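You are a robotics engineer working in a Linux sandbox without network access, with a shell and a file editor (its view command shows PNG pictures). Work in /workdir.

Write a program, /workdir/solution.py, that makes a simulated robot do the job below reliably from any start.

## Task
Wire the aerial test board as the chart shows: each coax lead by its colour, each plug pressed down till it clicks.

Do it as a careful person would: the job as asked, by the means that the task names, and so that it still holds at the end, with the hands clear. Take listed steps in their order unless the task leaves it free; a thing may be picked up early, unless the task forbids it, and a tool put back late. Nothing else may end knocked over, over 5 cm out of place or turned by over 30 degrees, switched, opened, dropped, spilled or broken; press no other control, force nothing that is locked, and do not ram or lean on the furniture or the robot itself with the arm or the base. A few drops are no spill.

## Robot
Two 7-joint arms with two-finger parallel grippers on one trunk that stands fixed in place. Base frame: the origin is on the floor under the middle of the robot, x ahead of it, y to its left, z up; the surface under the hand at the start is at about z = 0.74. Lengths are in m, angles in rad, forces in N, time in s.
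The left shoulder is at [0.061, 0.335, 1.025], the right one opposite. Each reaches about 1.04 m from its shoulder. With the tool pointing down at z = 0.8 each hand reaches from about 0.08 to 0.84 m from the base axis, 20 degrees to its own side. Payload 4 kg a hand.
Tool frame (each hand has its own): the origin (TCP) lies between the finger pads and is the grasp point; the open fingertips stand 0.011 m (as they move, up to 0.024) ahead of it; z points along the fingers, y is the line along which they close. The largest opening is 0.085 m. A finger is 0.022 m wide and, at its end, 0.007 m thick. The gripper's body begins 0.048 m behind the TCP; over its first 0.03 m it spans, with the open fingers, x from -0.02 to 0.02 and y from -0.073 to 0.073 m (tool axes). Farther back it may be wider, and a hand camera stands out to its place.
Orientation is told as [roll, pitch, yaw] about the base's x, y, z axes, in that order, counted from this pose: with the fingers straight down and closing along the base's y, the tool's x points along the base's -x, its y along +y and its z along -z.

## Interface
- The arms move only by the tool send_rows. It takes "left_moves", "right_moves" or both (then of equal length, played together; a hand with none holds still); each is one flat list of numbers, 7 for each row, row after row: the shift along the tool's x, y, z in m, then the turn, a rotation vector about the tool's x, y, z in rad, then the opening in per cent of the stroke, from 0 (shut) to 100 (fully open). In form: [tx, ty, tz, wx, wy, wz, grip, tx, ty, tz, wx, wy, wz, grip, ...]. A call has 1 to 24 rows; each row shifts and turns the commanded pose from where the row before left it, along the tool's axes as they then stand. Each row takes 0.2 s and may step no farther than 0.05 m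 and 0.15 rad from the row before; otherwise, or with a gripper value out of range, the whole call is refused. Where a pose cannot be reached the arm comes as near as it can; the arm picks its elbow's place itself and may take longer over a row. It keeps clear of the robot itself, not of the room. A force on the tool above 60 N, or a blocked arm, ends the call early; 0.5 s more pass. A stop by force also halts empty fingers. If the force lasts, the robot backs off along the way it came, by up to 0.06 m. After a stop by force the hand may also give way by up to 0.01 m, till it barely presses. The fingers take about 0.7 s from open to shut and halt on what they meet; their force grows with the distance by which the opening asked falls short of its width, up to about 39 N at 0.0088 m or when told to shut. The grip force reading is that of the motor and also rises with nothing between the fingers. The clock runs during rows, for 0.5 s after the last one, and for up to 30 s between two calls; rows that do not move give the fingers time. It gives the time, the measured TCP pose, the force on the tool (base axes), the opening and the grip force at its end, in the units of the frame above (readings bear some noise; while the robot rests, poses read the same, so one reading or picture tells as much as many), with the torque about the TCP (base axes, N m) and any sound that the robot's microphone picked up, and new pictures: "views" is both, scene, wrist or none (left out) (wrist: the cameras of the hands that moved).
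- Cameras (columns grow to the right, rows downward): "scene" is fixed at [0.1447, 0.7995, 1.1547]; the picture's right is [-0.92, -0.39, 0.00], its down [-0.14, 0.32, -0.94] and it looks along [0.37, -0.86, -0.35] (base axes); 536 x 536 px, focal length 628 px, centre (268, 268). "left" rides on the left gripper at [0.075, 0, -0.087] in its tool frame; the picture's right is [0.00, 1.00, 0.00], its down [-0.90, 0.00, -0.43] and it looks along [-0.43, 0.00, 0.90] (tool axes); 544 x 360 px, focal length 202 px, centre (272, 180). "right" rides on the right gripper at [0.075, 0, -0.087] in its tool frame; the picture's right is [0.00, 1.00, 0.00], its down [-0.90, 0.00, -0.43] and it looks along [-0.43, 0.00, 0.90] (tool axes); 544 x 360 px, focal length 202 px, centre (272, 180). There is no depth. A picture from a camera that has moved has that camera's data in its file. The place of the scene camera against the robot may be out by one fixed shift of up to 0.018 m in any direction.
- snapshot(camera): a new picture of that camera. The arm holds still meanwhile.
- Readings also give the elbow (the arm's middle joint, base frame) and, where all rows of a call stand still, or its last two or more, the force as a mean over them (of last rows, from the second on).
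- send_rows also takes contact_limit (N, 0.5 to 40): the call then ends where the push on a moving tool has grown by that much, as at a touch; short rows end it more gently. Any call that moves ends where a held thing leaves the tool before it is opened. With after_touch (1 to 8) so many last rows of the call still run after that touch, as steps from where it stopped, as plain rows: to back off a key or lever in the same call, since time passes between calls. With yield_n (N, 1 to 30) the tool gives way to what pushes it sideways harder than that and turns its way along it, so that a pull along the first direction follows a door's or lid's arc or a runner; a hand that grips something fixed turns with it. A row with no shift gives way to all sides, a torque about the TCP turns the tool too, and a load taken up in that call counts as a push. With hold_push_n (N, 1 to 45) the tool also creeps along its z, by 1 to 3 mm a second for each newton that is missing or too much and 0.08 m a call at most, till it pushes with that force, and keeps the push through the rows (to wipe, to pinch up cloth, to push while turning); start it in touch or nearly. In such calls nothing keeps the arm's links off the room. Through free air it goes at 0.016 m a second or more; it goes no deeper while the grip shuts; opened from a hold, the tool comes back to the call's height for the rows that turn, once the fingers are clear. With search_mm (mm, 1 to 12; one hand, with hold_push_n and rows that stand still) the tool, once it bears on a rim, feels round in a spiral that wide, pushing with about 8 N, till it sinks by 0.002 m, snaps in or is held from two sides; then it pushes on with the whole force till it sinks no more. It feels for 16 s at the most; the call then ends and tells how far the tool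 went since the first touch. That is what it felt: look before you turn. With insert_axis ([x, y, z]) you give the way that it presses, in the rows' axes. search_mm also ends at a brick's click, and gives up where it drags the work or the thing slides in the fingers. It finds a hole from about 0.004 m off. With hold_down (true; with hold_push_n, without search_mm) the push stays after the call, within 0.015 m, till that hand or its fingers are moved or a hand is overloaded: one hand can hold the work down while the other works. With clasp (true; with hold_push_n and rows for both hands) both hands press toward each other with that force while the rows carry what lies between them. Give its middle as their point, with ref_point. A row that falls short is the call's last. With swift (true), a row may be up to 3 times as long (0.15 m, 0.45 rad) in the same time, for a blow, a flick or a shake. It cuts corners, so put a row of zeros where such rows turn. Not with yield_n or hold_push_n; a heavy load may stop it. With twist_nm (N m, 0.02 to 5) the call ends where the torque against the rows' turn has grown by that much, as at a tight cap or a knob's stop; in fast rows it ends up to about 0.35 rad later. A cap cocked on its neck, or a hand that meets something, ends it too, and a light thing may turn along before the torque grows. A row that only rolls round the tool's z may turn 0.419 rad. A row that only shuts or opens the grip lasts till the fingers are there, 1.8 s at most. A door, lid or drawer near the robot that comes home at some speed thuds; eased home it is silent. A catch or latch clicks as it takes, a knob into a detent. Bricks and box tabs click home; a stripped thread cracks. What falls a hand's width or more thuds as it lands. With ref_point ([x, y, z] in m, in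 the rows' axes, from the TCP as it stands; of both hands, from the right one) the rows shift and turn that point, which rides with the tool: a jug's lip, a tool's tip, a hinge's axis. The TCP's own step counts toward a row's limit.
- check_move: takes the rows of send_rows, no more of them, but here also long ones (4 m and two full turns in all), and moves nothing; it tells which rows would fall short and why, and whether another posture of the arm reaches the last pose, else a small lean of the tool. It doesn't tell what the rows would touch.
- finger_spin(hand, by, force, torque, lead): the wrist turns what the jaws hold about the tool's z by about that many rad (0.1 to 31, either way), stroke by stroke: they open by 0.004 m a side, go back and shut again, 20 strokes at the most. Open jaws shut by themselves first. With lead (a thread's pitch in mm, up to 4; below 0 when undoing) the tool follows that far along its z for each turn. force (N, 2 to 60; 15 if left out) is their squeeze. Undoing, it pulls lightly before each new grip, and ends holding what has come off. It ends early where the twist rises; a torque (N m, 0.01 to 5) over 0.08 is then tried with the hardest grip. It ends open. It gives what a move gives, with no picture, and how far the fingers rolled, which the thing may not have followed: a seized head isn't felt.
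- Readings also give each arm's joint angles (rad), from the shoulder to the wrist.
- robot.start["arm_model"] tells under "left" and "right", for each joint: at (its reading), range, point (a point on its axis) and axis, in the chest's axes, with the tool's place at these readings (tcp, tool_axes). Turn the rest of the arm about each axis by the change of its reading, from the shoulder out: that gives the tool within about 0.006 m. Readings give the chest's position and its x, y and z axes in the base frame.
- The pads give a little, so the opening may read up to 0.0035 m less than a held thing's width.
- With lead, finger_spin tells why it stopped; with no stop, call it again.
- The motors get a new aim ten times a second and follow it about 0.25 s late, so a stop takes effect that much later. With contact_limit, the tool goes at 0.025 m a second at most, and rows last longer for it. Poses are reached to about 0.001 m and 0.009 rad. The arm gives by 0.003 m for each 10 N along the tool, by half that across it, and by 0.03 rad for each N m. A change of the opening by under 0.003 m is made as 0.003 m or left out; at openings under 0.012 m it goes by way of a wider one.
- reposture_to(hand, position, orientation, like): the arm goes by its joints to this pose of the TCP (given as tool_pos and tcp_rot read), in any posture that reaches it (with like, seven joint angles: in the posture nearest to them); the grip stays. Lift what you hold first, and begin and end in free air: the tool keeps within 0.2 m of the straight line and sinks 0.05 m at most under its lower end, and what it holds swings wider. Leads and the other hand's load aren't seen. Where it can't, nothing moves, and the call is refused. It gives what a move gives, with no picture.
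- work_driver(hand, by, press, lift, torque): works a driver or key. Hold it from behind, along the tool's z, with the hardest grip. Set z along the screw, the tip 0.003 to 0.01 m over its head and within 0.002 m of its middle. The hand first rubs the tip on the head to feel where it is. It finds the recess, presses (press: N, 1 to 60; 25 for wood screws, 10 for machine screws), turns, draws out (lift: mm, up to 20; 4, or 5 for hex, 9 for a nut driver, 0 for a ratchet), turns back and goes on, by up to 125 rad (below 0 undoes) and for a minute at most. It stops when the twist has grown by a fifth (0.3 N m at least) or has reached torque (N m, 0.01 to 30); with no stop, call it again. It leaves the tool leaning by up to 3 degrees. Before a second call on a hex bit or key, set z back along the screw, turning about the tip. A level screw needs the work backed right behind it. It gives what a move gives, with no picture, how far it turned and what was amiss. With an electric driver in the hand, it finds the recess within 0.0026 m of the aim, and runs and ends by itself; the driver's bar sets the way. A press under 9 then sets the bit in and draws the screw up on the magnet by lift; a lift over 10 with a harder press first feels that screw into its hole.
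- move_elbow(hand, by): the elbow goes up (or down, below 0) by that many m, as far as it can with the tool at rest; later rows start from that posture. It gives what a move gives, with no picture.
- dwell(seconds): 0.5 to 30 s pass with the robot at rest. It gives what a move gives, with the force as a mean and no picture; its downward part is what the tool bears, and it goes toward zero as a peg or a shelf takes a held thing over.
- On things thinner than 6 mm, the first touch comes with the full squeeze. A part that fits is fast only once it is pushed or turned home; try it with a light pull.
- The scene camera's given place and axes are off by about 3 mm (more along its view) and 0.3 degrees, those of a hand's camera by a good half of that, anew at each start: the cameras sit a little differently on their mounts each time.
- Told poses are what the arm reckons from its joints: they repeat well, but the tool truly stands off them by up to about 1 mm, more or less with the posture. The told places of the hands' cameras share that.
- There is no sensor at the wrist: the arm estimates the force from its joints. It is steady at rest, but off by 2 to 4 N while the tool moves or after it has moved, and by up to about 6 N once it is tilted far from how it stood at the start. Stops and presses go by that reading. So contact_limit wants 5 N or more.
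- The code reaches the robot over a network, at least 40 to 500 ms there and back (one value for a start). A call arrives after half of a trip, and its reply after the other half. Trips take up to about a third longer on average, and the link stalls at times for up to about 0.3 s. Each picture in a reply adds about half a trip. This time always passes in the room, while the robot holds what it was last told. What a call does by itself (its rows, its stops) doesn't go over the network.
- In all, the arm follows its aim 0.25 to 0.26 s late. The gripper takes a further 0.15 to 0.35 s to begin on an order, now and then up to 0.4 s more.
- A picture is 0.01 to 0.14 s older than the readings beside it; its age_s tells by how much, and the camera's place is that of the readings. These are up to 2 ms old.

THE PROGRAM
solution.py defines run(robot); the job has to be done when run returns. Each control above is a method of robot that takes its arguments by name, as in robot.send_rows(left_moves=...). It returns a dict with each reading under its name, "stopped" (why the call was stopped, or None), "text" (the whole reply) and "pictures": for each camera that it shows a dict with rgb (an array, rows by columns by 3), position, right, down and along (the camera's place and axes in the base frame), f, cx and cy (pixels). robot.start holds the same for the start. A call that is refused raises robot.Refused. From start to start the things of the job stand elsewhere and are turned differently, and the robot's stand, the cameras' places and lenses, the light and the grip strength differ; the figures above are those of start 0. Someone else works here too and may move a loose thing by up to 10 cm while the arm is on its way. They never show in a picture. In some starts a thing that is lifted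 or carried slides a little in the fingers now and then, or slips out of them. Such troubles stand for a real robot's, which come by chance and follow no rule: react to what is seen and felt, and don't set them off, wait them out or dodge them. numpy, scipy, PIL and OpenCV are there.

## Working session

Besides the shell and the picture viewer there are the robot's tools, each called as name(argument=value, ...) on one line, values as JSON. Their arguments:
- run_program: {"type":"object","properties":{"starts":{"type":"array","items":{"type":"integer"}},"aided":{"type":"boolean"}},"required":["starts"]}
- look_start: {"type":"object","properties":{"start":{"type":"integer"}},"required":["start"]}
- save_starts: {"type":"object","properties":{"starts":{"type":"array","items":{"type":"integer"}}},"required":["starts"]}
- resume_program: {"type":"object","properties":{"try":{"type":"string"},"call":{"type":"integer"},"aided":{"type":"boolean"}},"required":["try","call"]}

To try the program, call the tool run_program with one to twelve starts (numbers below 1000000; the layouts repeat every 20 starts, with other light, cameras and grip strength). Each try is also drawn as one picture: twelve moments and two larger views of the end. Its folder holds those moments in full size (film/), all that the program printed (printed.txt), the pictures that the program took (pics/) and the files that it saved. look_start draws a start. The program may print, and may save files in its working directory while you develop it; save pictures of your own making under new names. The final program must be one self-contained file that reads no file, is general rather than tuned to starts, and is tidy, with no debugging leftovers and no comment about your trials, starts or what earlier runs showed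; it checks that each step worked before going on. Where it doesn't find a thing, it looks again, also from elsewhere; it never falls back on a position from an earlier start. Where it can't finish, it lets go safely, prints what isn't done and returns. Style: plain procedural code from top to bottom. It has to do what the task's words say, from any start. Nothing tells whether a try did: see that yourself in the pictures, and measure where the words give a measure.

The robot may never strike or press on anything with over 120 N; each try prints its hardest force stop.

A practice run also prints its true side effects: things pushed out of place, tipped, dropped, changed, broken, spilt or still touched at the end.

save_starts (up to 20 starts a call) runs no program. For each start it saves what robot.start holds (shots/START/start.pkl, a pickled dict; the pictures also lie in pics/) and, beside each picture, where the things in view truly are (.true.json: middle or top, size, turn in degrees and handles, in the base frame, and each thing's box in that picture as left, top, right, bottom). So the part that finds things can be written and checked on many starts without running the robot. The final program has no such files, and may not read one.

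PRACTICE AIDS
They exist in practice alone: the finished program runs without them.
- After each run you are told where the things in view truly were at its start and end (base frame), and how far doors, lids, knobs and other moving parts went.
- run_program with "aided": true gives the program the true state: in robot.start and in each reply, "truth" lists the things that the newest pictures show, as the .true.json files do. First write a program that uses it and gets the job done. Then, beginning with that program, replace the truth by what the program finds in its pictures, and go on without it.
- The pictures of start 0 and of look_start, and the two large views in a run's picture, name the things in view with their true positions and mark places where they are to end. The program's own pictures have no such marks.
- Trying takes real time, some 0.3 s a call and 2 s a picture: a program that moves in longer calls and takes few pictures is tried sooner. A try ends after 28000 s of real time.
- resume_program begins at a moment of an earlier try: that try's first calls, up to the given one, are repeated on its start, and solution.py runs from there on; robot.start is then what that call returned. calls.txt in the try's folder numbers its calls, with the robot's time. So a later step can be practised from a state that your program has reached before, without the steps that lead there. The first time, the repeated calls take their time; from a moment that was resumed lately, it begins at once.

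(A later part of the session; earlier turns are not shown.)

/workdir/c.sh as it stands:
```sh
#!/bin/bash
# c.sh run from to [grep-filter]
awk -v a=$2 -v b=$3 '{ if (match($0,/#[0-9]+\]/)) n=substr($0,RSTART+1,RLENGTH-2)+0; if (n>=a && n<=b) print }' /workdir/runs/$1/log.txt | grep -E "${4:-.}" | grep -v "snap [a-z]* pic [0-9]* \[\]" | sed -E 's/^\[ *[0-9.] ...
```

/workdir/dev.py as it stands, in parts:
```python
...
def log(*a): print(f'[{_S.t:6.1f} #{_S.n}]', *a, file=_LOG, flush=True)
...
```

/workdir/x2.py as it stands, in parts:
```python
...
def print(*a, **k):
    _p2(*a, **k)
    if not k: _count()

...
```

resume_program(try="042_start130", call=116, aided=true)

```text
start 130: the program ran to its end; ended at 338 s after 34 calls; force stops 0; side effects: none; picture: runs/066_start130/film.png
truly, at the start (base frame, m): yellow coax lead middle [0.434, 0.159, 0.743]; yellow coax plug middle [0.345, 0.159, 0.747], turned -98.0 degrees; yellow coax plug middle [0.34, 0.116, 0.747], turned -98.0 degrees; green coax lead middle [0.606, 0.139, 0.743]; green coax plug middle [0.521, 0.193, 0.747], turned -112.0 degrees; green coax plug middle [0.505, 0.152, 0.747], turned -112.0 degrees; red coax lead middle [0.441, 0.286, 0.743]; red coax plug middle [0.34, 0.268, 0.747], turned -67.0 degrees; red coax plug middle [0.357, 0.227, 0.747], turned -67.0 degrees; blue coax lead middle [0.665, -0.433, 0.743]; blue coax plug middle [0.563, -0.436, 0.747], turned -76.0 degrees; blue coax plug middle [0.573, -0.478, 0.747], turned -76.0 degrees; purple coax lead middle [0.458, -0.346, 0.743]; purple coax plug middle [0.371, -0.295, 0.747], turned -108.0 degrees; purple coax plug middle [0.357, -0.337, 0.747], turned -108.0 degrees
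truly, at the end (base frame, m): yellow coax lead middle [0.434, 0.159, 0.743]; yellow coax plug middle [0.345, 0.159, 0.747], turned -98.0 degrees; yellow coax plug middle [0.34, 0.116, 0.747], turned -98.0 degrees; green coax lead middle [0.606, 0.139, 0.743]; green coax plug middle [0.521, 0.193, 0.747], turned -112.0 degrees; green coax plug middle [0.505, 0.152, 0.747], turned -112.0 degrees; red coax lead middle [0.441, 0.286, 0.743]; red coax plug middle [0.34, 0.268, 0.747], turned -67.0 degrees; red coax plug middle [0.357, 0.227, 0.747], turned -67.0 degrees; blue coax lead middle [0.528, -0.247, 0.821]; blue coax plug middle [0.461, -0.193, 0.806], turned -85.0 degrees; blue coax plug middle [0.443, -0.299, 0.752], turned -51.0 degrees; purple coax lead middle [0.523, -0.163, 0.874]; purple coax plug middle [0.47, -0.235, 0.794], turned -139.0 degrees; purple coax plug middle [0.6, -0.143, 0.812], turned 57.0 degrees; wiring chart middle [0.792, 0.004, 0.873], turned -90.0 degrees
the plug did not go into its socket
home {'splitter OUT 2', 'meter B'}
```

```bash
cd /workdir && W=170 ./c.sh 066_start130 116 160 | grep -v "OTHER\|shift"
```

```text
#117 repo r [0.4556, -0.1751, 0.8298] [ 0 -59. -45.] F [-0.2, -1.4, 4.6] gap 0.015 
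#118 SLIDE -1.0
#118 INHAND off [ 0.4 0.4 -2.8] dip 82 want 90
#119 r [0.4548, -0.1752, 0.8151] [ 0 -59. -45.] F [-0.6, -0.4, 3.2] gap 0.015 
#120 r [0.4554, -0.1748, 0.8108] [ 0. -59. -45.] F [-0.3, -1.4, 4.7] gap 0.015 STOP
#120 FEEL_ {'hold_push_n': 9, 'search_mm': 3}
#121 r [0.4582, -0.1673, 0.8041] [ 1. -60. -45.] F [-0.2, -1.6, 4.3] gap 0.015 the right tool went since the first touch: [0.0029, 0.0072, -0.0068] | stopped in row 5 (ri
#122 r [0.458, -0.1674, 0.8242] [ 0 -60. -45.] F [-0.5, -1.3, 3.1] gap 0.015 
#123 repo r [0.4541, -0.1785, 0.8295] [ 0 -59. -45.] F [-0.3, -1.9, 3.9] gap 0.015 
#124 SLIDE -3.0
#124 INHAND off [-0.3 0.3 -4. ] dip 83 want 90
#125 r [0.4547, -0.1785, 0.8139] [ 0 -59. -45.] F [1.7, -1.5, 3.9] gap 0.015 
#126 r [0.4545, -0.1785, 0.8102] [ 0. -59. -45.] F [-1.1, -2.2, 4.2] gap 0.015 STOP
#126 FEEL_ {'hold_push_n': 9, 'search_mm': 5}
#127 r [0.46, -0.1794, 0.8049] [ -1. -61. -43.] F [-1.7, -1.2, 4.4] gap 0.015 the right tool went since the first touch: [0.0056, -0.0011, -0.005] | stopped in row 5 (rig
#128 repo r [0.4603, -0.1797, 0.8053] [ 1. -60. -46.] F [10.2, -6.0, 1.2] gap 0.015 
#129 r [0.4598, -0.1791, 0.8027] [ 1. -61. -46.] F [-0.8, -2.3, 3.1] gap 0.015 STOP
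#130 repo r [0.4602, -0.1795, 0.8032] [ 1. -59. -46.] F [6.9, -1.0, 2.5] gap 0.015 
#131 r [0.4601, -0.1795, 0.8032] [ 1. -60. -46.] F [3.8, -1.1, 1.4] gap 0.015 STOP
#132 repo r [0.4599, -0.1795, 0.8038] [ 1. -60. -46.] F [16.4, -6.5, -0.2] gap 0.015 
#133 r [0.4594, -0.1791, 0.8016] [ 2. -61. -47.] F [1.1, -1.9, 2.8] gap 0.015 STOP
#134 r [0.4592, -0.179, 0.8213] [ 0 -61. -46.] F [-0.3, -2.7, 3.6] gap 0.015 
#135 repo r [0.4537, -0.1779, 0.83] [ 0 -59. -45.] F [-0.7, -1.7, 2.4] gap 0.015 
#136 SLIDE -2.5
#136 INHAND off [-0.4 0.2 -4.8] dip 83 want 90
#137 r [0.4543, -0.178, 0.815] [ 0 -59. -45.] F [0.0, -1.3, 4.2] gap 0.015 
#138 r [0.4541, -0.1778, 0.8097] [ 0 -59. -45.] F [-0.1, -1.8, 3.3] gap 0.015 STOP
#138 FEEL_ {'hold_push_n': 9, 'search_mm': 8}
#139 r [0.46, -0.1806, 0.8051] [ 1. -60. -42.] F [-0.2, -1.8, 4.6] gap 0.015 the right tool went since the first touch: [0.0058, -0.0024, -0.0046] | stopped in row 5 (rig
#140 repo r [0.4601, -0.1802, 0.8072] [ 1. -60. -46.] F [10.9, -4.6, 5.4] gap 0.015 
#141 r [0.46, -0.1796, 0.8023] [ 2. -61. -47.] F [0.0, -1.1, 2.9] gap 0.015 STOP
#142 repo r [0.4605, -0.1799, 0.8026] [ 1. -59. -46.] F [5.6, -0.5, 2.6] gap 0.015 
#143 r [0.46, -0.1795, 0.8015] [ 1. -61. -46.] F [-0.7, -0.8, 3.0] gap 0.015 STOP
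#144 repo r [0.4601, -0.1797, 0.8018] [ 1. -60. -46.] F [15.9, -4.7, 0.2] gap 0.015 
#145 r [0.4599, -0.1794, 0.8013] [ 1. -61. -46.] F [-0.1, 0.4, 4.3] gap 0.015 STOP
#146 r [0.4602, -0.1798, 0.8212] [ 0 -61. -46.] F [-0.1, -0.3, 2.9] gap 0.015 
#146 PRINT the plug did not go into its socket
#147 r [0.4604, -0.1791, 0.8213] [ 0 -61. -46.] F [-1.0, 0.2, 3.8] gap 0.0316 
#148 r [0.4323, -0.1506, 0.8432] [ 0. -61. -46.] F [-0.5, -2.0, 4.3] gap 0.0316 
#149 r [0.4086, -0.126, 0.9231] [ 0 -61. -46.] F [0.0, -1.3, 3.9] gap 0.0316 
#150 r [0.4088, -0.1261, 0.923] [ 0 -61. -46.] F [0.0, -1.3, 4.1] gap 0.0853 
#150 PRINT home {'splitter OUT 2', 'meter B'}
#150 END real 220
```

```bash
cd /workdir && cat > t_feel2.py <<'EOF'
import re,glob,numpy as np,sys
A=lambda s:np.array(s.replace(',',' ').split(),float)
rows=[]
for f in sorted(glob.glob('runs/0[3-9]*/log.txt')):
    if f<'runs/037': continue
    L=open(f).read().split('\n');y=None
    for i,l in enumerate(L):
        m=re.search(r'PLAN .* lean (\S+) gyaw \S+ yaw (\S+)',l)
        if m: lean,y=m[1],np.radians(float(m[2]))
        m=re.search(r'INHAND off \[(.*?)\] dip (\S+) want 9',l)
        if m: dip=m[2];oz=A(m[1])[2]
        m=re.search(r'#(\d+)\].*since the first touch: \[(.*?)\](.*)',l)
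        if m and y is not None:
            R=np.array([[np.cos(y),np.sin(y),0],[-np.sin(y),np.cos(y),0],[0,0,1]]);w=R@A(m[2])*1000
            res='search' if 'heard: snap' in l else None;k=0;side=None
            for l2 in L[i+1:i+8]:
                if res: break
                if ' repo ' in l2 and side is None: side=(R@A(re.search(r'F \[(.*?)\]',l2)[1]))[0]-(R@A(re.search(r'F \[(.*?)\]',l)[1]))[0]
                if ' send ' in l2:
                    if 'stopped' not in l2 and 'snap' not in l2: break
                    k+=1
                    if 'heard: snap' in l2: res=f'p{k}'
            rows.append((w[0],w[1],w[2],res or 'none',k,dip,oz,lean,side))
from collections import Counter
print(len(rows),Counter(r[3] for r in rows))
for zl,zh in ((-20,-5.9),(-5.9,-4.4),(-4.4,-3),(-3,-1.5),(-1.5,5)):
    print('z',zl,zh)
    for lo,hi in ((-20,-5),(-5,-3),(-3,-1.5),(-1.5,0),(0,1.5),(1.5,3),(3,4.5),(4.5,20)):
        Q=[r for r in rows if lo<=r[0]<hi and zl<=r[2]<zh]
        if Q: print('   ahead',lo,hi,dict(Counter(r[3] for r in Q)),'side F',np.round([r[8] for r in Q if r[8] is not None][:12]).astype(int).tolist())
EOF
python3 t_feel2.py | cut -c1-220
```

```text
240 Counter({'p1': 175, 'none': 47, 'p3': 10, 'p2': 8})
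z -20 -5.9
   ahead -20 -5 {'none': 11} side F [-2, -3, -3, -2, -1, -4, -2]
   ahead -5 -3 {'p1': 5, 'none': 3} side F [3, 1, 0, 1, 0, -2, -2]
   ahead -3 -1.5 {'p1': 7} side F [2, 0, 5, 4, 2, 2, 1]
   ahead -1.5 0 {'p1': 4} side F [8, 2, 8, 7]
   ahead 0 1.5 {'p1': 7, 'none': 1} side F [3, 4, 5, 4, 6, 3, 5, 13]
   ahead 1.5 3 {'p1': 6, 'none': 1, 'p3': 1} side F [1, 5, 5, 4, 6, 5, 0, 11]
   ahead 3 4.5 {'p1': 2} side F [6, 7]
   ahead 4.5 20 {'p3': 1} side F [8]
z -5.9 -4.4
   ahead -20 -5 {'p1': 2} side F [-1, -1]
   ahead -5 -3 {'p1': 3} side F [1, -1, 0]
   ahead -3 -1.5 {'p1': 13, 'none': 1} side F [2, 1, 3, 2, 2, 3, 1, 2, 2, 3, 1, 3]
   ahead -1.5 0 {'p1': 11, 'p3': 1} side F [3, 5, -1, 4, 3, 5, 2, 3, 4, 3, 4, 6]
   ahead 0 1.5 {'p1': 18} side F [3, 3, 8, 5, 7, 3, 5, -2, 4, 3, 0, 2]
   ahead 1.5 3 {'p1': 12, 'p3': 1} side F [5, 4, 5, 6, 5, 3, 6, -1, 6, 4, 6, 4]
   ahead 3 4.5 {'p1': 5, 'none': 3} side F [7, 8, 7, 7, 4, 9, 6, 6]
   ahead 4.5 20 {'p2': 1, 'none': 7, 'p1': 2} side F [6, 6, 7, 8, 8, 7, 8, 8, 5, 17]
z -4.4 -3
   ahead -20 -5 {'p2': 1, 'p1': 1} side F [0, -5]
   ahead -5 -3 {'none': 1, 'p2': 1} side F [2, 1]
   ahead -3 -1.5 {'none': 2, 'p2': 3, 'p1': 2} side F [2, -4, 2, 3, 0, 1, -6]
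   ahead -1.5 0 {'p1': 13, 'none': 2} side F [5, 5, 4, 1, 6, 0, 2, 2, 2, 3, 1, -1]
   ahead 0 1.5 {'p1': 9, 'p3': 1} side F [2, 4, 2, 7, 4, -2, 5, 1, 1, 3]
   ahead 1.5 3 {'p1': 3, 'p3': 1} side F [3, 4, 5, 5]
   ahead 3 4.5 {'p1': 6, 'p3': 1} side F [5, 7, 7, 6, 7, 7, 6]
   ahead 4.5 20 {'none': 3} side F [8, 10, 7]
z -3 -1.5
   ahead -5 -3 {'none': 1} side F [2]
   ahead -3 -1.5 {'p2': 1, 'p1': 1, 'none': 2} side F [2, 4, 0, 0]
   ahead -1.5 0 {'p1': 18, 'p3': 2, 'none': 1} side F [4, 6, 7, 3, 0, 6, 4, 3, 0, 3, 4, 5]
   ahead 0 1.5 {'p1': 8, 'none': 1} side F [2, 3, 7, -1, 3, 3, -1, 2, -2]
   ahead 1.5 3 {'p1': 9, 'none': 1, 'p3': 1} side F [4, 1, 9, 7, 8, 8, 3, 4, 5, 6, 7]
   ahead 3 4.5 {'p1': 3, 'none': 1} side F [14, 5, 5, 5]
   ahead 4.5 20 {'none': 1} side F []
z -1.5 5
   ahead -20 -5 {'none': 2} side F [1]
   ahead -1.5 0 {'p1': 1} side F [4]
   ahead 0 1.5 {'none': 1, 'p1': 2} side F [3, 4]
   ahead 1.5 3 {'p2': 1, 'p1': 1, 'none': 1} side F [0, 7, 2]
   ahead 3 4.5 {'p1': 1} side F [6]
```

```bash
cd /workdir && wc -l src/*.py && cat build.sh && grep -n "^def " src/c_arm.py src/d_job.py
```

```text
  193 src/a_head.py
  359 src/b_see.py
  362 src/c_arm.py
  859 src/d_job.py
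 1773 total
#!/bin/bash
# build.sh [dev files...] -> solution.py
cd /workdir; cat src/a_head.py src/b_see.py src/c_arm.py src/d_job.py > core.py; cat core.py "$@" > solution.py; python3 -c "import ast;ast.parse(open('/workdir/solution.py').read())"
src/c_arm.py:3:def other_hand(hand):
src/c_arm.py:7:def arm_model(start, hand):
src/c_arm.py:22:def arm_places(arm, postures):
src/c_arm.py:33:def ball_joint_angles(turns):
src/c_arm.py:40:def arm_postures(arm, pose):
src/c_arm.py:55:def finger_balls(gap):
src/c_arm.py:61:def carried(balls, positions, axes):
src/c_arm.py:67:def hand_balls(stances, gap=None):
src/c_arm.py:73:def link_balls(arm, postures):
src/c_arm.py:81:def arm_balls(arm, postures):
src/c_arm.py:87:def ball_gaps(balls, others):
src/c_arm.py:93:def clearance(job, hand, balls):
src/c_arm.py:108:def arch(first, last, height, spread):
src/c_arm.py:115:def wired_ends(job):
src/c_arm.py:121:def cord_clearance(job, balls, loose=False):
src/c_arm.py:131:def crossing_cost(job, track):
src/c_arm.py:137:def free_postures(job, hand, stance):
src/c_arm.py:151:def route_postures(job, hand, stances, unbroken):
src/c_arm.py:180:def joints(job, hand):
src/c_arm.py:184:def measured_pose(job, hand):
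src/c_arm.py:188:def listen(job, reply):
src/c_arm.py:195:def take_note(job, hand, reply, aim):
src/c_arm.py:204:def send(job, hand, rows, gap, aim, **options):
src/c_arm.py:214:def move(job, hand, stance, gap, still=0, step=0.025, **options):
src/c_arm.py:231:def set_fingers(job, hand, gap, rows=3):
src/c_arm.py:237:def swing(job, hand, pose, posture):
src/c_arm.py:250:def joint_line(start, end, step):
src/c_arm.py:254:def way_flaws(job, hand, way):
src/c_arm.py:266:def free_way(job, hand, posture, attempt):
src/c_arm.py:285:def travel(job, hand, stance, posture):
src/c_arm.py:298:def go_to(job, hand, stance):
src/c_arm.py:307:def follow(job, hand, corners):
src/c_arm.py:336:def rest(job, hand):
src/c_arm.py:343:def snapshot(job, hand):
src/c_arm.py:349:def look(job, hand, eye, pitch=0.0, yaw=0.0):
src/d_job.py:3:def side_of(point):
src/d_job.py:8:def measure_board(job, views):
src/d_job.py:28:def find_board(job):
src/d_job.py:42:def read_chart(job):
src/d_job.py:57:def plug_spots(job, views, colour):
src/d_job.py:69:def survey(job, colour, tries, chance):
src/d_job.py:96:def without(job, name):
src/d_job.py:101:def holding(lean, tip, dip, yaw):
src/d_job.py:108:def grasp_yaws(plug):
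src/d_job.py:116:def grasp_stance(plug, lean, yaw, away=0.0):
src/d_job.py:123:def over_socket(job, name, lean, yaw, height):
src/d_job.py:128:def stance_cost(job, hand, stance, gap):
src/d_job.py:139:def finger_room(job, plug, yaw, colour, clutter):
src/d_job.py:149:def drawn_back(stance, distance):
src/d_job.py:154:def seat_costs(job, hand, lean, name):
src/d_job.py:161:def cord_costs(bearings):
src/d_job.py:166:def round_anchor(anchor, start, end, sense, radius):
src/d_job.py:175:def other_clutter(clutter, colour):
src/d_job.py:180:def landing_place_cost(job, colour, foot, target, way, others):
src/d_job.py:197:def resting_plugs(foot, way, side):
src/d_job.py:203:def fetch_cost(job, plug, seats, others):
src/d_job.py:212:def landing_costs(job, colour, first, second, clutter):
src/d_job.py:225:def carry_corners(job, plan):
src/d_job.py:244:def socket_goals(job, colour, clutter, chance):
src/d_job.py:264:def table_places(job, colour, clutter, chance):
src/d_job.py:276:def table_goals(job, colour, clutter, chance):
src/d_job.py:284:def cord_bend(job, colour, plug, plugs, yaw, clutter):
src/d_job.py:294:def grasp_options(job, colour, plugs, clutter, hand, lean):
src/d_job.py:310:def first_plan(job, plan):
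src/d_job.py:322:def second_plan(job, plan):
src/d_job.py:337:def all_plans(job, colour, plugs, goals, clutter, chance):
src/d_job.py:355:def high_over(plan):
src/d_job.py:360:def plan_postures(job, plan):
src/d_job.py:369:def choose_plan(job, colour, plugs, goals, clutter, chance):
src/d_job.py:380:def cord_grips(job, colour, clutter, chance):
src/d_job.py:397:def cord_plan(job, colour, clutter, chance):
src/d_job.py:412:def holds_plug(job, hand):
src/d_job.py:416:def check_grip(job, hand):
src/d_job.py:421:def aimed_stance(job, hand):
src/d_job.py:425:def let_go(job, hand, gap):
src/d_job.py:434:def sight_plug(job, colour, plan):
src/d_job.py:453:def make_room(job, plan, grasp):
src/d_job.py:465:def pick_up(job, plan):
src/d_job.py:485:def slide_in_hand(job, colour, plan):
src/d_job.py:499:def push_down(job, hand, depth, force):
src/d_job.py:506:def lean_down(job, hand, shifts, gap, **options):
src/d_job.py:514:def place_hand(job, hand, stance):
src/d_job.py:520:def at_neck(job, name, lean, yaw):
src/d_job.py:527:def height_in_socket(job, hand, colour, name):
src/d_job.py:533:def push_by_neck(job, hand, name, neck, ahead):
src/d_job.py:552:def push_by_barrel(job, hand, stance):
src/d_job.py:562:def aim_shift(found, pushed):
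src/d_job.py:572:def press_home(job, colour, plan):
src/d_job.py:606:def press_again(job, colour, name, chance):
src/d_job.py:633:def put_down(job, plan):
src/d_job.py:646:def carry_out(job, colour, plan):
src/d_job.py:675:def seat_again(job, colour, name, clutter, chance):
src/d_job.py:689:def lay_out(job, colour, clutter, chance):
src/d_job.py:708:def advance_lead(job, colour, stuck, chance):
src/d_job.py:734:def board_views(job):
src/d_job.py:748:def look_over(job):
src/d_job.py:762:def take_stock(job):
src/d_job.py:773:def unwired(job, colour):
src/d_job.py:778:def wire_lead(job, colour, dice):
src/d_job.py:795:def lead_order(job):
src/d_job.py:801:def clear_hands(job):
src/d_job.py:810:def wire_board(job):
src/d_job.py:826:def new_job(robot):
src/d_job.py:845:def run(robot):
```

```bash
cd /workdir && cat src/d_job.py
```

```text
# ---------------------------------------------------------------- finding the board, the chart and the plugs

def side_of(point):
    """The hand on whose side a point lies."""
    return "left" if point[1] > 0 else "right"


def measure_board(job, views):
    """Measure the roughly known board, and the cameras' mounts, on its sockets.  Returns whether they fit.

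    The (hand, view) pairs taken on the way are added to the views."""
    for hand in HANDS:
        for turn in (0, 1, -1, 0.5, -0.5):
            yaw = job.board[2] + 0.85 * turn
            views.append((hand, look(job, hand, to_base(job.board, (0.05, 0, 0.26)) - 0.03 * heading(yaw), 0, yaw)))
            if (hand, turn) == ("left", 0):
                job.board = match_board([views[-1][1]])[0]
            if turn not in (0, 1):
                job.board, mounts, counts = fit_board(job.board, views)
                if counts[hand] >= 18:
                    break
        if counts[hand] < 8:
            return False
    job.mounts = mounts
    return True


def find_board(job):
    """Find the board in the first pictures, or else from other places.  Returns the views taken."""
    views = [(hand, develop(job.robot.start["pictures"][hand], job.casts[hand])) for hand in HANDS]
    for eye in (None, (0.3, 0.05, 1.2), (0.35, -0.15, 1.15), (0.35, 0.25, 1.15)):
        if eye:
            views = [(side_of(eye), look(job, side_of(eye), np.array(eye)))]
        board, score = match_board([view for _, view in views])
        if score > 0.55:
            job.board, job.chart = board, np.r_[to_base(board, (0.2, 0, 0))[:2], board[2]]
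            if measure_board(job, views):
                return [remounted(view, job.mounts[hand]) for hand, view in views]
    raise RuntimeError("the board was not found")


def read_chart(job):
    """Find where the chart stands and which sockets each lead joins."""
    middle = to_base(job.board, (0.25, 0, 0))
    eyes = (0.02, 0, 0.29), (0, -0.08, 0.33), (0, 0.08, 0.33), (0.05, 0, 0.26), (-0.06, 0, 0.3)
    for hand, eye in product(("right", "left"), eyes):
        view = look(job, hand, to_base(job.board, eye), -0.88, job.board[2])
        chart, score = match_chart([view], (*middle[:2], job.board[2]), (0.12, 0.25, 0.4))
        wiring = read_wiring(view, chart) if score > 0.5 else None
        if wiring:
            job.chart = chart
            job.wiring = wiring
            return
    raise RuntimeError("the chart could not be read")


def plug_spots(job, views, colour):
    """Places on the table where the views show something as thick as a plug in this colour, the plainest first."""
    points = np.vstack([table_clutter(job, view, colour)[::3] for view in views])
    points, spots = points[(points[:, 2] > 0.011) & (points[:, 2] < 0.022), :2], []
    while len(points) > 4 and len(spots) < 2:
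        near = cdist(points[::1 + len(points) // 200], points) < 0.06
        near = near[near.sum(1).argmax()]
        spots.append(np.r_[points[near].mean(0), TABLE])
        points = points[~near]
    return spots


def survey(job, colour, tries, chance):
    """Look for a lead's loose plugs, first where they are thought to be, then all over the bench.

    Yields, place by place, the plugs and, for each colour, the clutter that lies on the table around them."""
    spots, visited = job.hints[colour] + [to_base(job.board, (u, v, 0)) for u, v in BENCH_SPOTS], []
    while spots and len(visited) < tries:
        spot = spots.pop(0)
        if any(np.linalg.norm(spot - other) < 0.04 for other in visited):
            continue
        visited.append(spot)
        u, v = (value + 0.01 * (chance() - chance()) for value in from_base(job.board, spot)[:2])
        middle = to_base(job.board, (max(u - 0.035, -0.13), np.clip(v, RIGHT_WALL + 0.19, LEFT_EDGE - 0.1), 0.26))
        try:
            views = [look(job, side_of(middle), middle + aside * LEFT) for aside in (0.07, -0.07)]
        except RuntimeError:
            continue
        plugs = find_plugs(job, views, colour)
        found = [np.r_[plug.middle[:2], TABLE] for plug in plugs]
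        near = [plug for plug, place in zip(plugs, found) if np.linalg.norm(place - spot) < 0.1]
        if near:
            job.hints[colour] = found + job.hints[colour]
        yield near, {other: table_clutter(job, views[1], other) for other in HUES}
        spots = found + plug_spots(job, views, colour)[:1] + spots


# ---------------------------------------------------------------- planning

def without(job, name):
    """The job as it stands with this socket empty."""
    return SimpleNamespace(**{**vars(job), "seated": job.seated - {name}})


def holding(lean, tip, dip, yaw):
    """The stance that puts a held plug's tip at a point, dipped by an angle and pointing against the yaw."""
    axis = plug_axis(yaw + np.pi, dip)
    corner = tip - GRIP_BACK * axis + GRIP_DEPTH * plug_axis(yaw + np.pi, dip + np.pi / 2)
    return np.r_[corner - tool_axes(0, lean - dip, yaw) @ FINGER_CORNER, lean - dip, yaw]


def grasp_yaws(plug):
    """The yaws at which the fingers can close on a plug."""
    yaws = [bearing(-plug.axis)]
    if -plug.axis[2] > np.sin(STEEP):
        yaws += [yaw for yaw in YAWS if abs(plug.axis @ heading(yaw + np.pi / 2)) < 0.3]
    return yaws


def grasp_stance(plug, lean, yaw, away=0.0):
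    """The stance that grips a plug, or the one so far back on the way to it."""
    dip = np.arctan2(-plug.axis[2], -plug.axis @ heading(yaw))
    tip = plug.middle + PLUG_MIDDLE * plug_axis(yaw + np.pi, dip) + away * plug_axis(yaw + np.pi, (dip - np.pi) / 2)
    return holding(lean, tip, dip, yaw)


def over_socket(job, name, lean, yaw, height):
    """The stance that holds a plug upright with its tip so high over a socket."""
    return holding(lean, socket_top(job, name) + height * UP, np.pi / 2, yaw)


def stance_cost(job, hand, stance, gap):
    """How tight a stance is for the hand and the arm; infinite where it cannot be taken."""
    body, fingers = carried(HAND_BALLS, *pose_of(stance)), carried(finger_balls(gap), *pose_of(stance))
    room = clearance(job, hand, body)
    if room < 0.003 or clearance(job, hand, fingers) < 0.0003:
        return np.inf
    costs = free_postures(job, hand, stance)[1]
    pressed = max(0, -cord_clearance(job, np.vstack([body, fingers])))
    return 2 * ramp(room, 0.025, 0.003) + 200 * pressed + costs.min(initial=np.inf) + ramp(len(costs), 16, 0)


def finger_room(job, plug, yaw, colour, clutter):
    """How far the table is free of leads beside the place where a plug is gripped.  On the plate that is not sure."""
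    grip = plug.middle - (GRIP_BACK - PLUG_MIDDLE) * plug.axis
    room = 1.0 if off_plate(job, grip) > 0 else 0.02
    for other, points in clutter.items():
        along, beside, _ = np.abs((points - grip) @ turned(UP, yaw)).T
        room = beside[(along < 0.011) & (beside > (0.013 if other == colour else 0.008))].min(initial=room)
    return room if grip[2] < TABLE + 0.03 else 1.0


def drawn_back(stance, distance):
    """A stance shifted back along the fingers."""
    return shifted(stance, -distance * pose_of(stance)[1][:, 2])


def seat_costs(job, hand, lean, name):
    """What it costs to come to a socket with each of the yaws."""
    seats = [over_socket(job, name, lean, yaw, -PIN_LENGTH - 0.002) for yaw in YAWS]
    return np.array([stance_cost(job, hand, seat, 0.03) + stance_cost(job, hand, drawn_back(seat, 0.06), 0.03) / 2
                     for seat in seats])


def cord_costs(bearings):
    """What it costs, by yaw and bearing, that the cord has to leave the socket past the hand."""
    return 3 * ramp(-np.cos(np.subtract.outer(YAWS, bearings)), 0, 1)


def round_anchor(anchor, start, end, sense, radius):
    """A way from one point to another round a socket, within a radius of it, and the angle that it sweeps."""
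    first = bearing(start - anchor)
    sweep = sense * ((sense * (bearing(end - anchor) - first)) % (2 * np.pi))
    shares = np.linspace(0, 1, 3 + int(abs(sweep) / 0.8))[:-1]
    radii = np.interp(shares, (0, 1), [np.linalg.norm((point - anchor)[:2]) for point in (start, end)]).clip(0, radius)
    return np.array([anchor + reach * heading(first + share * sweep) for share, reach in zip(shares, radii)]), sweep


def other_clutter(clutter, colour):
    """The points of all the other leads."""
    return np.vstack([np.zeros((0, 3))] + [points for other, points in clutter.items() if other != colour])


def landing_place_cost(job, colour, foot, target, way, others):
    """How poor the table is, this way from a first socket's foot, as a place for the plug that goes to the target."""
    place = foot + np.outer(np.linspace(RESTS[1][0], LANDING_RADIUS, 12), heading(way))
    u, v, _ = from_base(job.board, place).T
    edge = min((u - FRONT_EDGE).min(), (LEFT_EDGE - v).min())
    plate = off_plate(job, place).min()
    room = clearance(job, "left", np.c_[place + 0.05 * UP, np.zeros(len(place))][3:])
    if edge < 0.025 or plate < -0.01 or room < 0.049:
        return np.inf
    tracks = [np.linspace(foot, place[0], 12)[3:]]
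    tracks += [round_anchor(foot, place[0], target, sense, 1)[0] for sense in (1, -1)]
    out, *back = [crossing_cost(job, np.linspace(track[:-1], track[1:], 8).reshape(-1, 3)) for track in tracks]
    tried = sum(ramp(np.linalg.norm(place[-1] - landing), 0.15, 0.03) for landing in job.landed[colour])
    return (2 * ramp(edge, 0.08, 0.025) + 4 * ramp(plate, 0.05, -0.01) + ramp(distance_to(place, others), 0.04, 0)
            + out / 3 + min(back) + 3 * tried)


def resting_plugs(foot, way, side):
    """How a second plug may come to rest this way from a socket, with the cord bent to a side of the hand."""
    return [SimpleNamespace(middle=np.r_[(foot + radius * heading(way - 0.15 * side))[:2], resting_height(0.35)],
                            axis=plug_axis(way + twist * side, 0.35)) for radius, twist in RESTS]


def fetch_cost(job, plug, seats, others):
    """What it costs at the least to fetch a plug to a socket, given the seat's costs for each hand and lean."""
    yaw = grasp_yaws(plug)[0]
    ways = [stance_cost(job, hand, grasp_stance(plug, lean, yaw), 0.03) + (seat + 0.5 * np.abs(wrap(YAWS - yaw))).min()
            + 5 * (hand != side_of(plug.middle)) for (hand, lean), seat in seats.items()]
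    crowding = ramp(distance_to(plug.middle, others[others[:, 2] > 0.01]), 0.045, 0.015)
    return min(20, min(ways) + 4 * crowding + 2 * ramp(abs(yaw), 1.7, 2.6))


def landing_costs(job, colour, first, second, clutter):
    """What it costs to set the second plug down and to fetch it, by the side of the cord's bend and the bearing."""
    foot, target = np.r_[socket_top(job, first)[:2], TABLE], socket_top(job, second)
    others, later = other_clutter(clutter, colour), SimpleNamespace(**{**vars(job), "seated": job.seated | {first}})
    seats = {(hand, lean): seat_costs(later, hand, lean, second) + cord_costs(bearing(foot - target))
             for hand, lean in product(HANDS, LEANS)}
    costs = np.array([[landing_place_cost(job, colour, foot, target, way, others) for way in BEARINGS]] * 2)
    for row, column in np.argwhere(np.isfinite(costs)):
        plugs = resting_plugs(foot, BEARINGS[column], (-1, 1)[row])
        costs[row, column] += np.mean([fetch_cost(later, plug, seats, others) for plug in plugs])
    return costs


def carry_corners(job, plan):
    """The way of a held plug from just over where it lay to just over its goal.

    A first plug goes up till the second hangs, and sets that down.  A second plug goes round the first."""
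    lifted, goal = shifted(grasp_stance(plan.plug, plan.lean, plan.side), 0.04 * UP), plan.goal
    if plan.landing is not None:
        raised = np.r_[plan.plug.middle[:2], TABLE + HANG_HEIGHT + 0.07, plan.tilt, plan.side]
        hang = HANG_AHEAD * heading(goal[4]) + HANG_ASIDE * heading(goal[4] + plan.bend) - HANG_HEIGHT * UP
        hanging = np.r_[plan.landing - hang, plan.tilt, goal[4]]
        low = np.r_[plan.landing + 0.11 * heading(bearing(goal[:3] - plan.landing)) + 0.15 * UP, plan.tilt, goal[4]]
        return [lifted, raised, shifted(hanging, 0.07 * UP), shifted(hanging, -0.03 * UP), low,
                shifted(goal, 0.05 * UP)]
    before, radius = shifted(drawn_back(goal, 0.05), 0.025 * UP), 0.12 if plan.tilt else 0.09
    points = round_anchor(socket_top(job, plan.anchor), plan.start, before[:3], plan.sense, radius)[0]
    yaws = np.linspace(plan.side, goal[4], len(points) + 1)
    around = [np.r_[point[:2], TABLE + 0.16, plan.tilt, yaw] for point, yaw in zip(points, yaws)]
    return [lifted, *around, before, shifted(goal, 0.03 * UP)]


def socket_goals(job, colour, clutter, chance):
    """The ways to end a carry on a socket's rim: each a hand, its lean and its stance, with a cost.

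    For a first plug there is also a cost for each of the bearings at which the second may be set down."""
    goals = []
    for socket, other in (job.wiring[colour], job.wiring[colour][::-1]):
        if socket in job.seated:
            continue
        if other in job.seated:
            cords, landings = cord_costs(bearing(socket_top(job, other) - socket_top(job, socket))), [None] * len(YAWS)
        else:
            places = landing_costs(job, colour, socket, other, clutter) + [chance() for _ in BEARINGS]
            cords, landings = 0, cord_costs(BEARINGS)[:, None] + places
        for hand, lean in product(HANDS, LEANS):
            goals += [dict(cost=cost, hand=hand, lean=lean, goal=over_socket(job, socket, lean, yaw, 0), socket=socket,
                           anchor=other, landing=None, landings=row)
                      for yaw, cost, row in zip(YAWS, seat_costs(job, hand, lean, socket) + cords, landings)]
    return [goal for goal in goals if np.isfinite(goal["cost"])]


def table_places(job, colour, clutter, chance):
    """Places on the table where a plug is easy to take if its cord runs ahead: each a cost and the plug's tip."""
    waiting = [spot for other in HUES if other != colour and unwired(job, other) for spot in job.hints[other][:1]]
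    others = np.vstack([other_clutter(clutter, colour)] + waiting)
    side = np.sign(sum(SOCKETS[name][1] for name in job.wiring[colour]) + 0.1)
    for u, v in product((-0.09, -0.04, 0.01), (0.29, 0.37, 0.45, -0.29, -0.37)):
        tip = to_base(job.board, (u, v, PLUG_RADIUS))
        cost = stance_cost(job, side_of(tip), holding(LEANS[0], tip, 0, 0), 0.03) + 6 * (v * side < 0) + chance()
        if np.isfinite(cost):
            yield cost + 2 * ramp(distance_to(tip + np.outer((0.03, 0.12), AHEAD), others), 0.08, 0.02), tip


def table_goals(job, colour, clutter, chance):
    """The ways to end a carry on the table."""
    return [dict(cost=cost + abs(lean - SLIGHT_LEANS[1]), hand=hand, lean=lean, goal=holding(lean, tip, 0, 0),
                 socket=None, anchor=None, landing=np.r_[(tip + 0.17 * AHEAD)[:2], TABLE], landings=None)
            for cost, tip in table_places(job, colour, clutter, chance)
            for hand, lean in product(HANDS, np.r_[LEANS, SLIGHT_LEANS])]
< truncated lines 282-544 >
... -9):
                    break
                height = lean_down(job, hand, np.outer([0.001, 0.001, 0], unit(way)), 0, hold_push_n=23)
        lean_down(job, hand, np.zeros((2, 3)), 0.012, hold_push_n=6)
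    if job.clicks > clicks:
        job.home.add(name)


def push_by_barrel(job, hand, stance):
    """Push a held plug that has entered its socket.  The arm gives way forward under load, so the hand aims back."""
    clicks = job.clicks
    for ahead in PUSH_OFFSETS:
        height = job.aims[hand][0][2]
        if job.clicks == clicks and height > stance[2] - 0.014:
            place_hand(job, hand, np.r_[(stance[:3] + ahead * heading(stance[4]))[:2], height, stance[3:]])
            push_down(job, hand, height - stance[2] + 0.028, 25)


def aim_shift(found, pushed):
    """How to aim anew, given how far from the rim a plug sank by feel and how far it went when pushed.

    One that slid off to a side and stands there is aimed the other way.  One that entered is aimed there at once."""
    aside = found * [1, 1, 0]
    if np.linalg.norm(aside) > 0.005 and found[2] < -0.0045 and pushed[2] > found[2] - 0.0015:
        return -0.45 * aside
    return aside * (pushed[2] < -0.0075)


def press_home(job, colour, plan):
    """Put the held plug into its socket, by feel if need be, and push till it clicks."""
    hand, clicks, aim = plan.hand, job.clicks, plan.goal
    for width in (3, 5, 8):
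        place_hand(job, hand, shifted(aim, 0.018 * UP))
        if np.linalg.norm((measured_pose(job, hand)[0] - aim[:3])[:2]) > 0.004:
            raise RuntimeError(f"the {hand} arm does not reach the socket")
        rim = shifted(aim, slide_in_hand(job, colour, plan) * UP)
        move(job, hand, shifted(rim, 0.005 * UP), 0, step=0.005, contact_limit=8)
        if push_down(job, hand, 0.018, 8) > rim[2] - 0.0035 and holds_plug(job, hand):
            lean_down(job, hand, np.zeros((5, 3)), 0, hold_push_n=9, search_mm=width)
        check_grip(job, hand)
        found = job.aims[hand][0] - rim[:3]
        if found[2] < -0.002 and np.linalg.norm(found[:2]) < 0.008 and job.clicks == clicks:
            push_by_barrel(job, hand, shifted(rim, found * [0.4, 0.4, 0]))
            if job.clicks == clicks and found[2] < -0.0035 and np.linalg.norm(found[:2]) < 0.0035:
                seen = height_in_socket(job, hand, colour, plan.socket)
                if seen is not None and seen < CATCH + 0.003:
                    break
        if job.clicks > clicks:
            break
        aim = shifted(aim, aim_shift(found, job.aims[hand][0] - rim[:3]))
        move(job, hand, shifted(aimed_stance(job, hand), 0.02 * UP), 0, step=0.008)
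    else:
        raise RuntimeError("the plug did not go into its socket")
    job.seated.add(plan.socket)
    if job.clicks > clicks:
        job.home.add(plan.socket)
    else:
        ahead = np.clip((job.aims[hand][0] - aim[:3]) @ heading(aim[4]) + 0.0015, -0.004, 0.005)
        set_fingers(job, hand, 0.023, 5)
        push_by_neck(job, hand, plan.socket, at_neck(job, plan.socket, plan.lean, aim[4]), ahead)


def press_again(job, colour, name, chance):
    """Look closely at a plug that stands in its socket unclicked, and push it down."""
    costs = [(cost + chance(), hand, lean, yaw) for hand, lean in product(HANDS, LEANS)
             for yaw, cost in zip(YAWS, seat_costs(without(job, name), hand, lean, name))]
    for cost, hand, lean, yaw in sorted(costs)[:20]:
        neck = at_neck(job, name, lean, yaw)
        postures = route_postures(job, hand, route([drawn_back(neck, HOVER), neck]), False)
        if np.isfinite(cost) and postures is not None:
            break
    else:
        raise RuntimeError(f"no hand reaches the plug in {name}")
    rest(job, other_hand(hand))
    travel(job, hand, drawn_back(neck, HOVER), postures[0])
    try:
        move(job, hand, drawn_back(neck, HOVER - 0.01), 0.032, still=2)
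        move(job, hand, neck, 0.032, contact_limit=8)
        seen = height_in_socket(job, hand, colour, name)
        if seen is None or seen > 2.5 * CATCH:
            job.seated.remove(name)
        else:
            push_by_neck(job, hand, name, neck, 0.001)
    finally:
        let_go(job, hand, 0.032)
    if name not in job.home:
        raise RuntimeError(f"the plug in {name} did not click")


def put_down(job, plan):
    """Lay a held plug on the table again: a first plug on the landing place, a second where it lay."""
    here, corners = aimed_stance(job, plan.hand), carry_corners(job, plan)
    nearest = np.argmin([np.linalg.norm(corner[:3] - here[:3]) for corner in corners])
    here[4] = corners[nearest][4] + wrap(here[4] - corners[nearest][4])
    way = corners[nearest::-1]
    if plan.landing is not None:
        over = holding(plan.lean, plan.landing + (0.04 + PLUG_RADIUS) * UP, 0, corners[-1][4])
        way = [corners[nearest], corners[-2], over]
    follow(job, plan.hand, [here] + way)
    move(job, plan.hand, shifted(way[-1], -0.038 * UP), 0, contact_limit=8)


def carry_out(job, colour, plan):
    """Go to the planned plug, grip it, bring it to its goal and leave it there."""
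    rest(job, other_hand(plan.hand))
    travel(job, plan.hand, high_over(plan), plan.posture)
    if plan.plug.socket is None:
        job.hints[colour] = [np.r_[plan.plug.middle[:2], TABLE]]
        sight_plug(job, colour, plan)
    try:
        pick_up(job, plan)
        job.bends.pop(colour, None)
        follow(job, plan.hand, carry_corners(job, plan))
        if plan.landing is not None:
            if plan.plug.socket is None:
                job.bends[colour] = plan.goal[4] + plan.bend
            job.landed[colour].append(plan.landing)
            job.hints[colour] = [np.r_[(0.6 * plan.landing + 0.4 * plan.goal[:3])[:2], TABLE]]
        if plan.socket:
            press_home(job, colour, plan)
        else:
            move(job, plan.hand, shifted(plan.goal, 0.002 * UP), 0, contact_limit=8)
    except RuntimeError:
        if holds_plug(job, plan.hand):
            put_down(job, plan)
        job.hints[colour] = [np.r_[job.aims[plan.hand][0][:2], TABLE]] + job.hints[colour]
        raise
    finally:
        let_go(job, plan.hand, plan.gap)


def seat_again(job, colour, name, clutter, chance):
    """Draw the plug out of a socket and seat it afresh; a loose second plug is set down anew on the way.

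    That needs the way in which the cord bends.  Where it is not known, the lead is laid out on the table instead."""
    middle = seated_middle(job, name) + (0 if name in job.home else CATCH) * UP
    plug, emptied = SimpleNamespace(middle=middle, axis=-UP, score=1.0, socket=name), without(job, name)
    known = colour in job.bends or job.seated.issuperset(job.wiring[colour])
    for goals in (socket_goals, table_goals) if known else (table_goals, socket_goals):
        plan = choose_plan(emptied, colour, [plug], goals(emptied, colour, clutter, chance), clutter, chance)
        if plan:
            return carry_out(job, colour, plan)
    raise RuntimeError(f"no hand can take the plug in {name}")


def lay_out(job, colour, clutter, chance):
    """Lift a loose lead by its cord, so that it hangs free of any tangle, and lay it down at a clear place."""
    hand, posture, corners = cord_plan(job, colour, clutter, chance)
    rest(job, other_hand(hand))
    travel(job, hand, shifted(corners[0], 0.15 * UP), posture)
    try:
        move(job, hand, shifted(corners[0], 0.04 * UP), CORD_GAP, still=2)
        move(job, hand, corners[0], CORD_GAP, contact_limit=8)
        if not 0.001 < set_fingers(job, hand, 0, 6) < 0.01:
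            raise RuntimeError("the cord was not gripped")
        for leg in zip(corners, corners[1:]):
            follow(job, hand, leg)
        job.hints[colour] = [np.r_[(corners[-1][:3] - 0.13 * AHEAD)[:2], TABLE]]
    finally:
        let_go(job, hand, CORD_GAP)


# ---------------------------------------------------------------- the job

def advance_lead(job, colour, stuck, chance):
    """Seat one more plug of a lead.  If there is no way to, or if the job is stuck on it, lay the lead anew."""
    anchors = [name for name in job.wiring[colour] if name in job.seated]
    unclicked = [name for name in anchors if name not in job.home]
    if unclicked and stuck:
        return seat_again(job, colour, unclicked[0], {}, chance)
    if unclicked:
        return press_again(job, colour, unclicked[0], chance)
    clutters = [{colour: np.zeros((0, 3))}]
    endings = (socket_goals,) if anchors else (socket_goals, table_goals)
    for plugs, clutter in survey(job, colour, 4 if anchors else 10, chance):
        clutters.append(clutter)
        for goals in endings if plugs and not stuck else ():
            plan = choose_plan(job, colour, plugs, goals(job, colour, clutter, chance), clutter, chance)
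            if plan:
                return carry_out(job, colour, plan)
        if plugs and (anchors or stuck):
            break
    clutter = max(clutters, key=lambda clutter: len(clutter[colour]))
    if anchors:
        return seat_again(job, colour, anchors[0], clutter, chance)
    if len(clutter[colour]) == 0:
        raise RuntimeError("it was not found")
    return lay_out(job, colour, clutter, chance)


def board_views(job):
    """Views of the sockets from the left, from the right and from above, as (side, view) with 0 for above."""
    views = []
    for side in (1, -1, 0):
        for u, pitch in ((-0.13, -0.55), (-0.11, -0.4), (-0.09, -0.2)) if side else ((-0.03, 0),):
            eye = to_base(job.board, (u, 0.16 * side, 0.19 if side else 0.36))
            try:
                views.append((side, look(job, HANDS[side < 0], eye, pitch, job.board[2] - 0.5 * side)))
                break
            except RuntimeError:
                continue
    return views


def look_over(job):
    """Strike off the plugs whose sockets show empty.  Returns how far over their seats the others are seen."""
    views, heights = board_views(job), {}
    for colour, ends in job.wiring.items():
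        for name in job.seated.intersection(ends):
            fits = [(side, *plug_shift(view, colour, seated_middle(job, name), -UP)) for side, view in views]
            empty = any(socket_pixel(view, socket_top(job, name)) is not None for _, view in views)
            if not empty or any(score > 0.45 for _, _, score in fits):
                heights[name] = np.mean([-shift for side, shift, score in fits if side and score > 0.6] or CATCH / 2)
    job.seated, job.home = set(heights), job.home.intersection(heights)
    job.pops = max(job.pops, job.clicks - len(heights))
    return heights


def take_stock(job):
    """Each click is a plug gone home and each pop one come out.  After a pop, look which plug it was."""
    if len(job.home) > job.clicks - job.pops:
        heights = look_over(job)
        while len(job.home) > max(0, job.clicks - job.pops):
            job.doubted.append(max(job.home, key=lambda name: heights[name] - CATCH * job.doubted.count(name)))
            job.home.remove(job.doubted[-1])
    if len(job.seated) == job.clicks - job.pops:
        job.home = set(job.seated)


def unwired(job, colour):
    """The sockets of a lead in which no plug has clicked home."""
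    return [name for name in job.wiring[colour] if name not in job.home]


def wire_lead(job, colour, dice):
    """Seat both plugs of a lead, and try longer for one that is half wired.

    Chance adds to the costs of later attempts, so that these take other ways."""
    stalls = 0
    for attempt in range(16):
        take_stock(job)
        missing = len(unwired(job, colour))
        if missing == 0 or (missing == 2 and attempt > 9):
            return
        try:
            advance_lead(job, colour, stalls % 4 == 3, lambda: 0.7 * np.clip(attempt - 1, 0, 7) * dice.random())
        except (RuntimeError, ValueError) as trouble:
            print(f"{colour} lead: {trouble}")
        stalls = 0 if len(unwired(job, colour)) < missing else stalls + 1


def lead_order(job):
    """From right to left, first the leads to the back row, then those that arch over them along the front row."""
    places = {colour: np.array([SOCKETS[name] for name in ends]) for colour, ends in job.wiring.items()}
    return sorted(places, key=lambda colour: (-places[colour][:, 0].max(), places[colour][:, 1].min()))


def clear_hands(job):
    """Bring both hands up and away from the board."""
    for hand in HANDS:
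        try:
            rest(job, hand)
        except RuntimeError as trouble:
            print(trouble)


def wire_board(job):
    """Wire the leads in their order.  One that comes out again is the next; one that fails waits for the others."""
    dice, failed = np.random.default_rng(0), dict.fromkeys(job.wiring, 0)
    for _ in range(20):
        if len(job.home) == len(SOCKETS):
            look_over(job)
            clear_hands(job)
        take_stock(job)
        left = [colour for colour in lead_order(job) if unwired(job, colour)]
        if not left:
            return
        colour = min(left, key=failed.get)
        wire_lead(job, colour, dice)
        failed[colour] += bool(unwired(job, colour))


def new_job(robot):
    """What is known before the first look."""
    job = SimpleNamespace(
        robot=robot, reply=robot.start, arms={hand: arm_model(robot.start, hand) for hand in HANDS},
        mounts={hand: np.zeros(6) for hand in HANDS},  # each camera's mounting error
        casts={hand: colour_cast(robot.start["pictures"][hand]) for hand in HANDS},
        board=np.array(WORK_MIDDLE), chart=np.add(WORK_MIDDLE, (0.2, 0, 0)),  # to keep clear of, till they are found
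        wiring={},  # for each colour, its two sockets
        hints={},  # for each colour, where its loose plugs are thought to be
        bends={},  # for each colour, the way in which the cord bends from its first plug
        landed={colour: [] for colour in HUES},  # where its second plug has been set down so far
        seated=set(), home=set(),  # the sockets in which a plug stands, and those in which it has clicked
        doubted=[],  # the sockets that have been blamed for a pop
        clicks=0, pops=0)
    job.aims = {hand: measured_pose(job, hand) for hand in HANDS}
    job.idle = {hand: arm_balls(job.arms[hand], joints(job, hand)[None])[0] for hand in HANDS}
    return job


def run(robot):
    job = new_job(robot)
    try:
        views = find_board(job)
        read_chart(job)
        job.hints = {colour: plug_spots(job, views, colour) for colour in HUES}
        wire_board(job)
    except (RuntimeError, ValueError) as trouble:
        print(f"stopped: {trouble}")
    clear_hands(job)
    missing = [f"{colour} to {name}" for colour in job.wiring for name in unwired(job, colour)]
    if missing or not job.wiring:
        print("not done:", ", ".join(missing) or "no lead is wired")
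    else:
        print("done: all leads are wired as the chart shows, and every plug has clicked")
```

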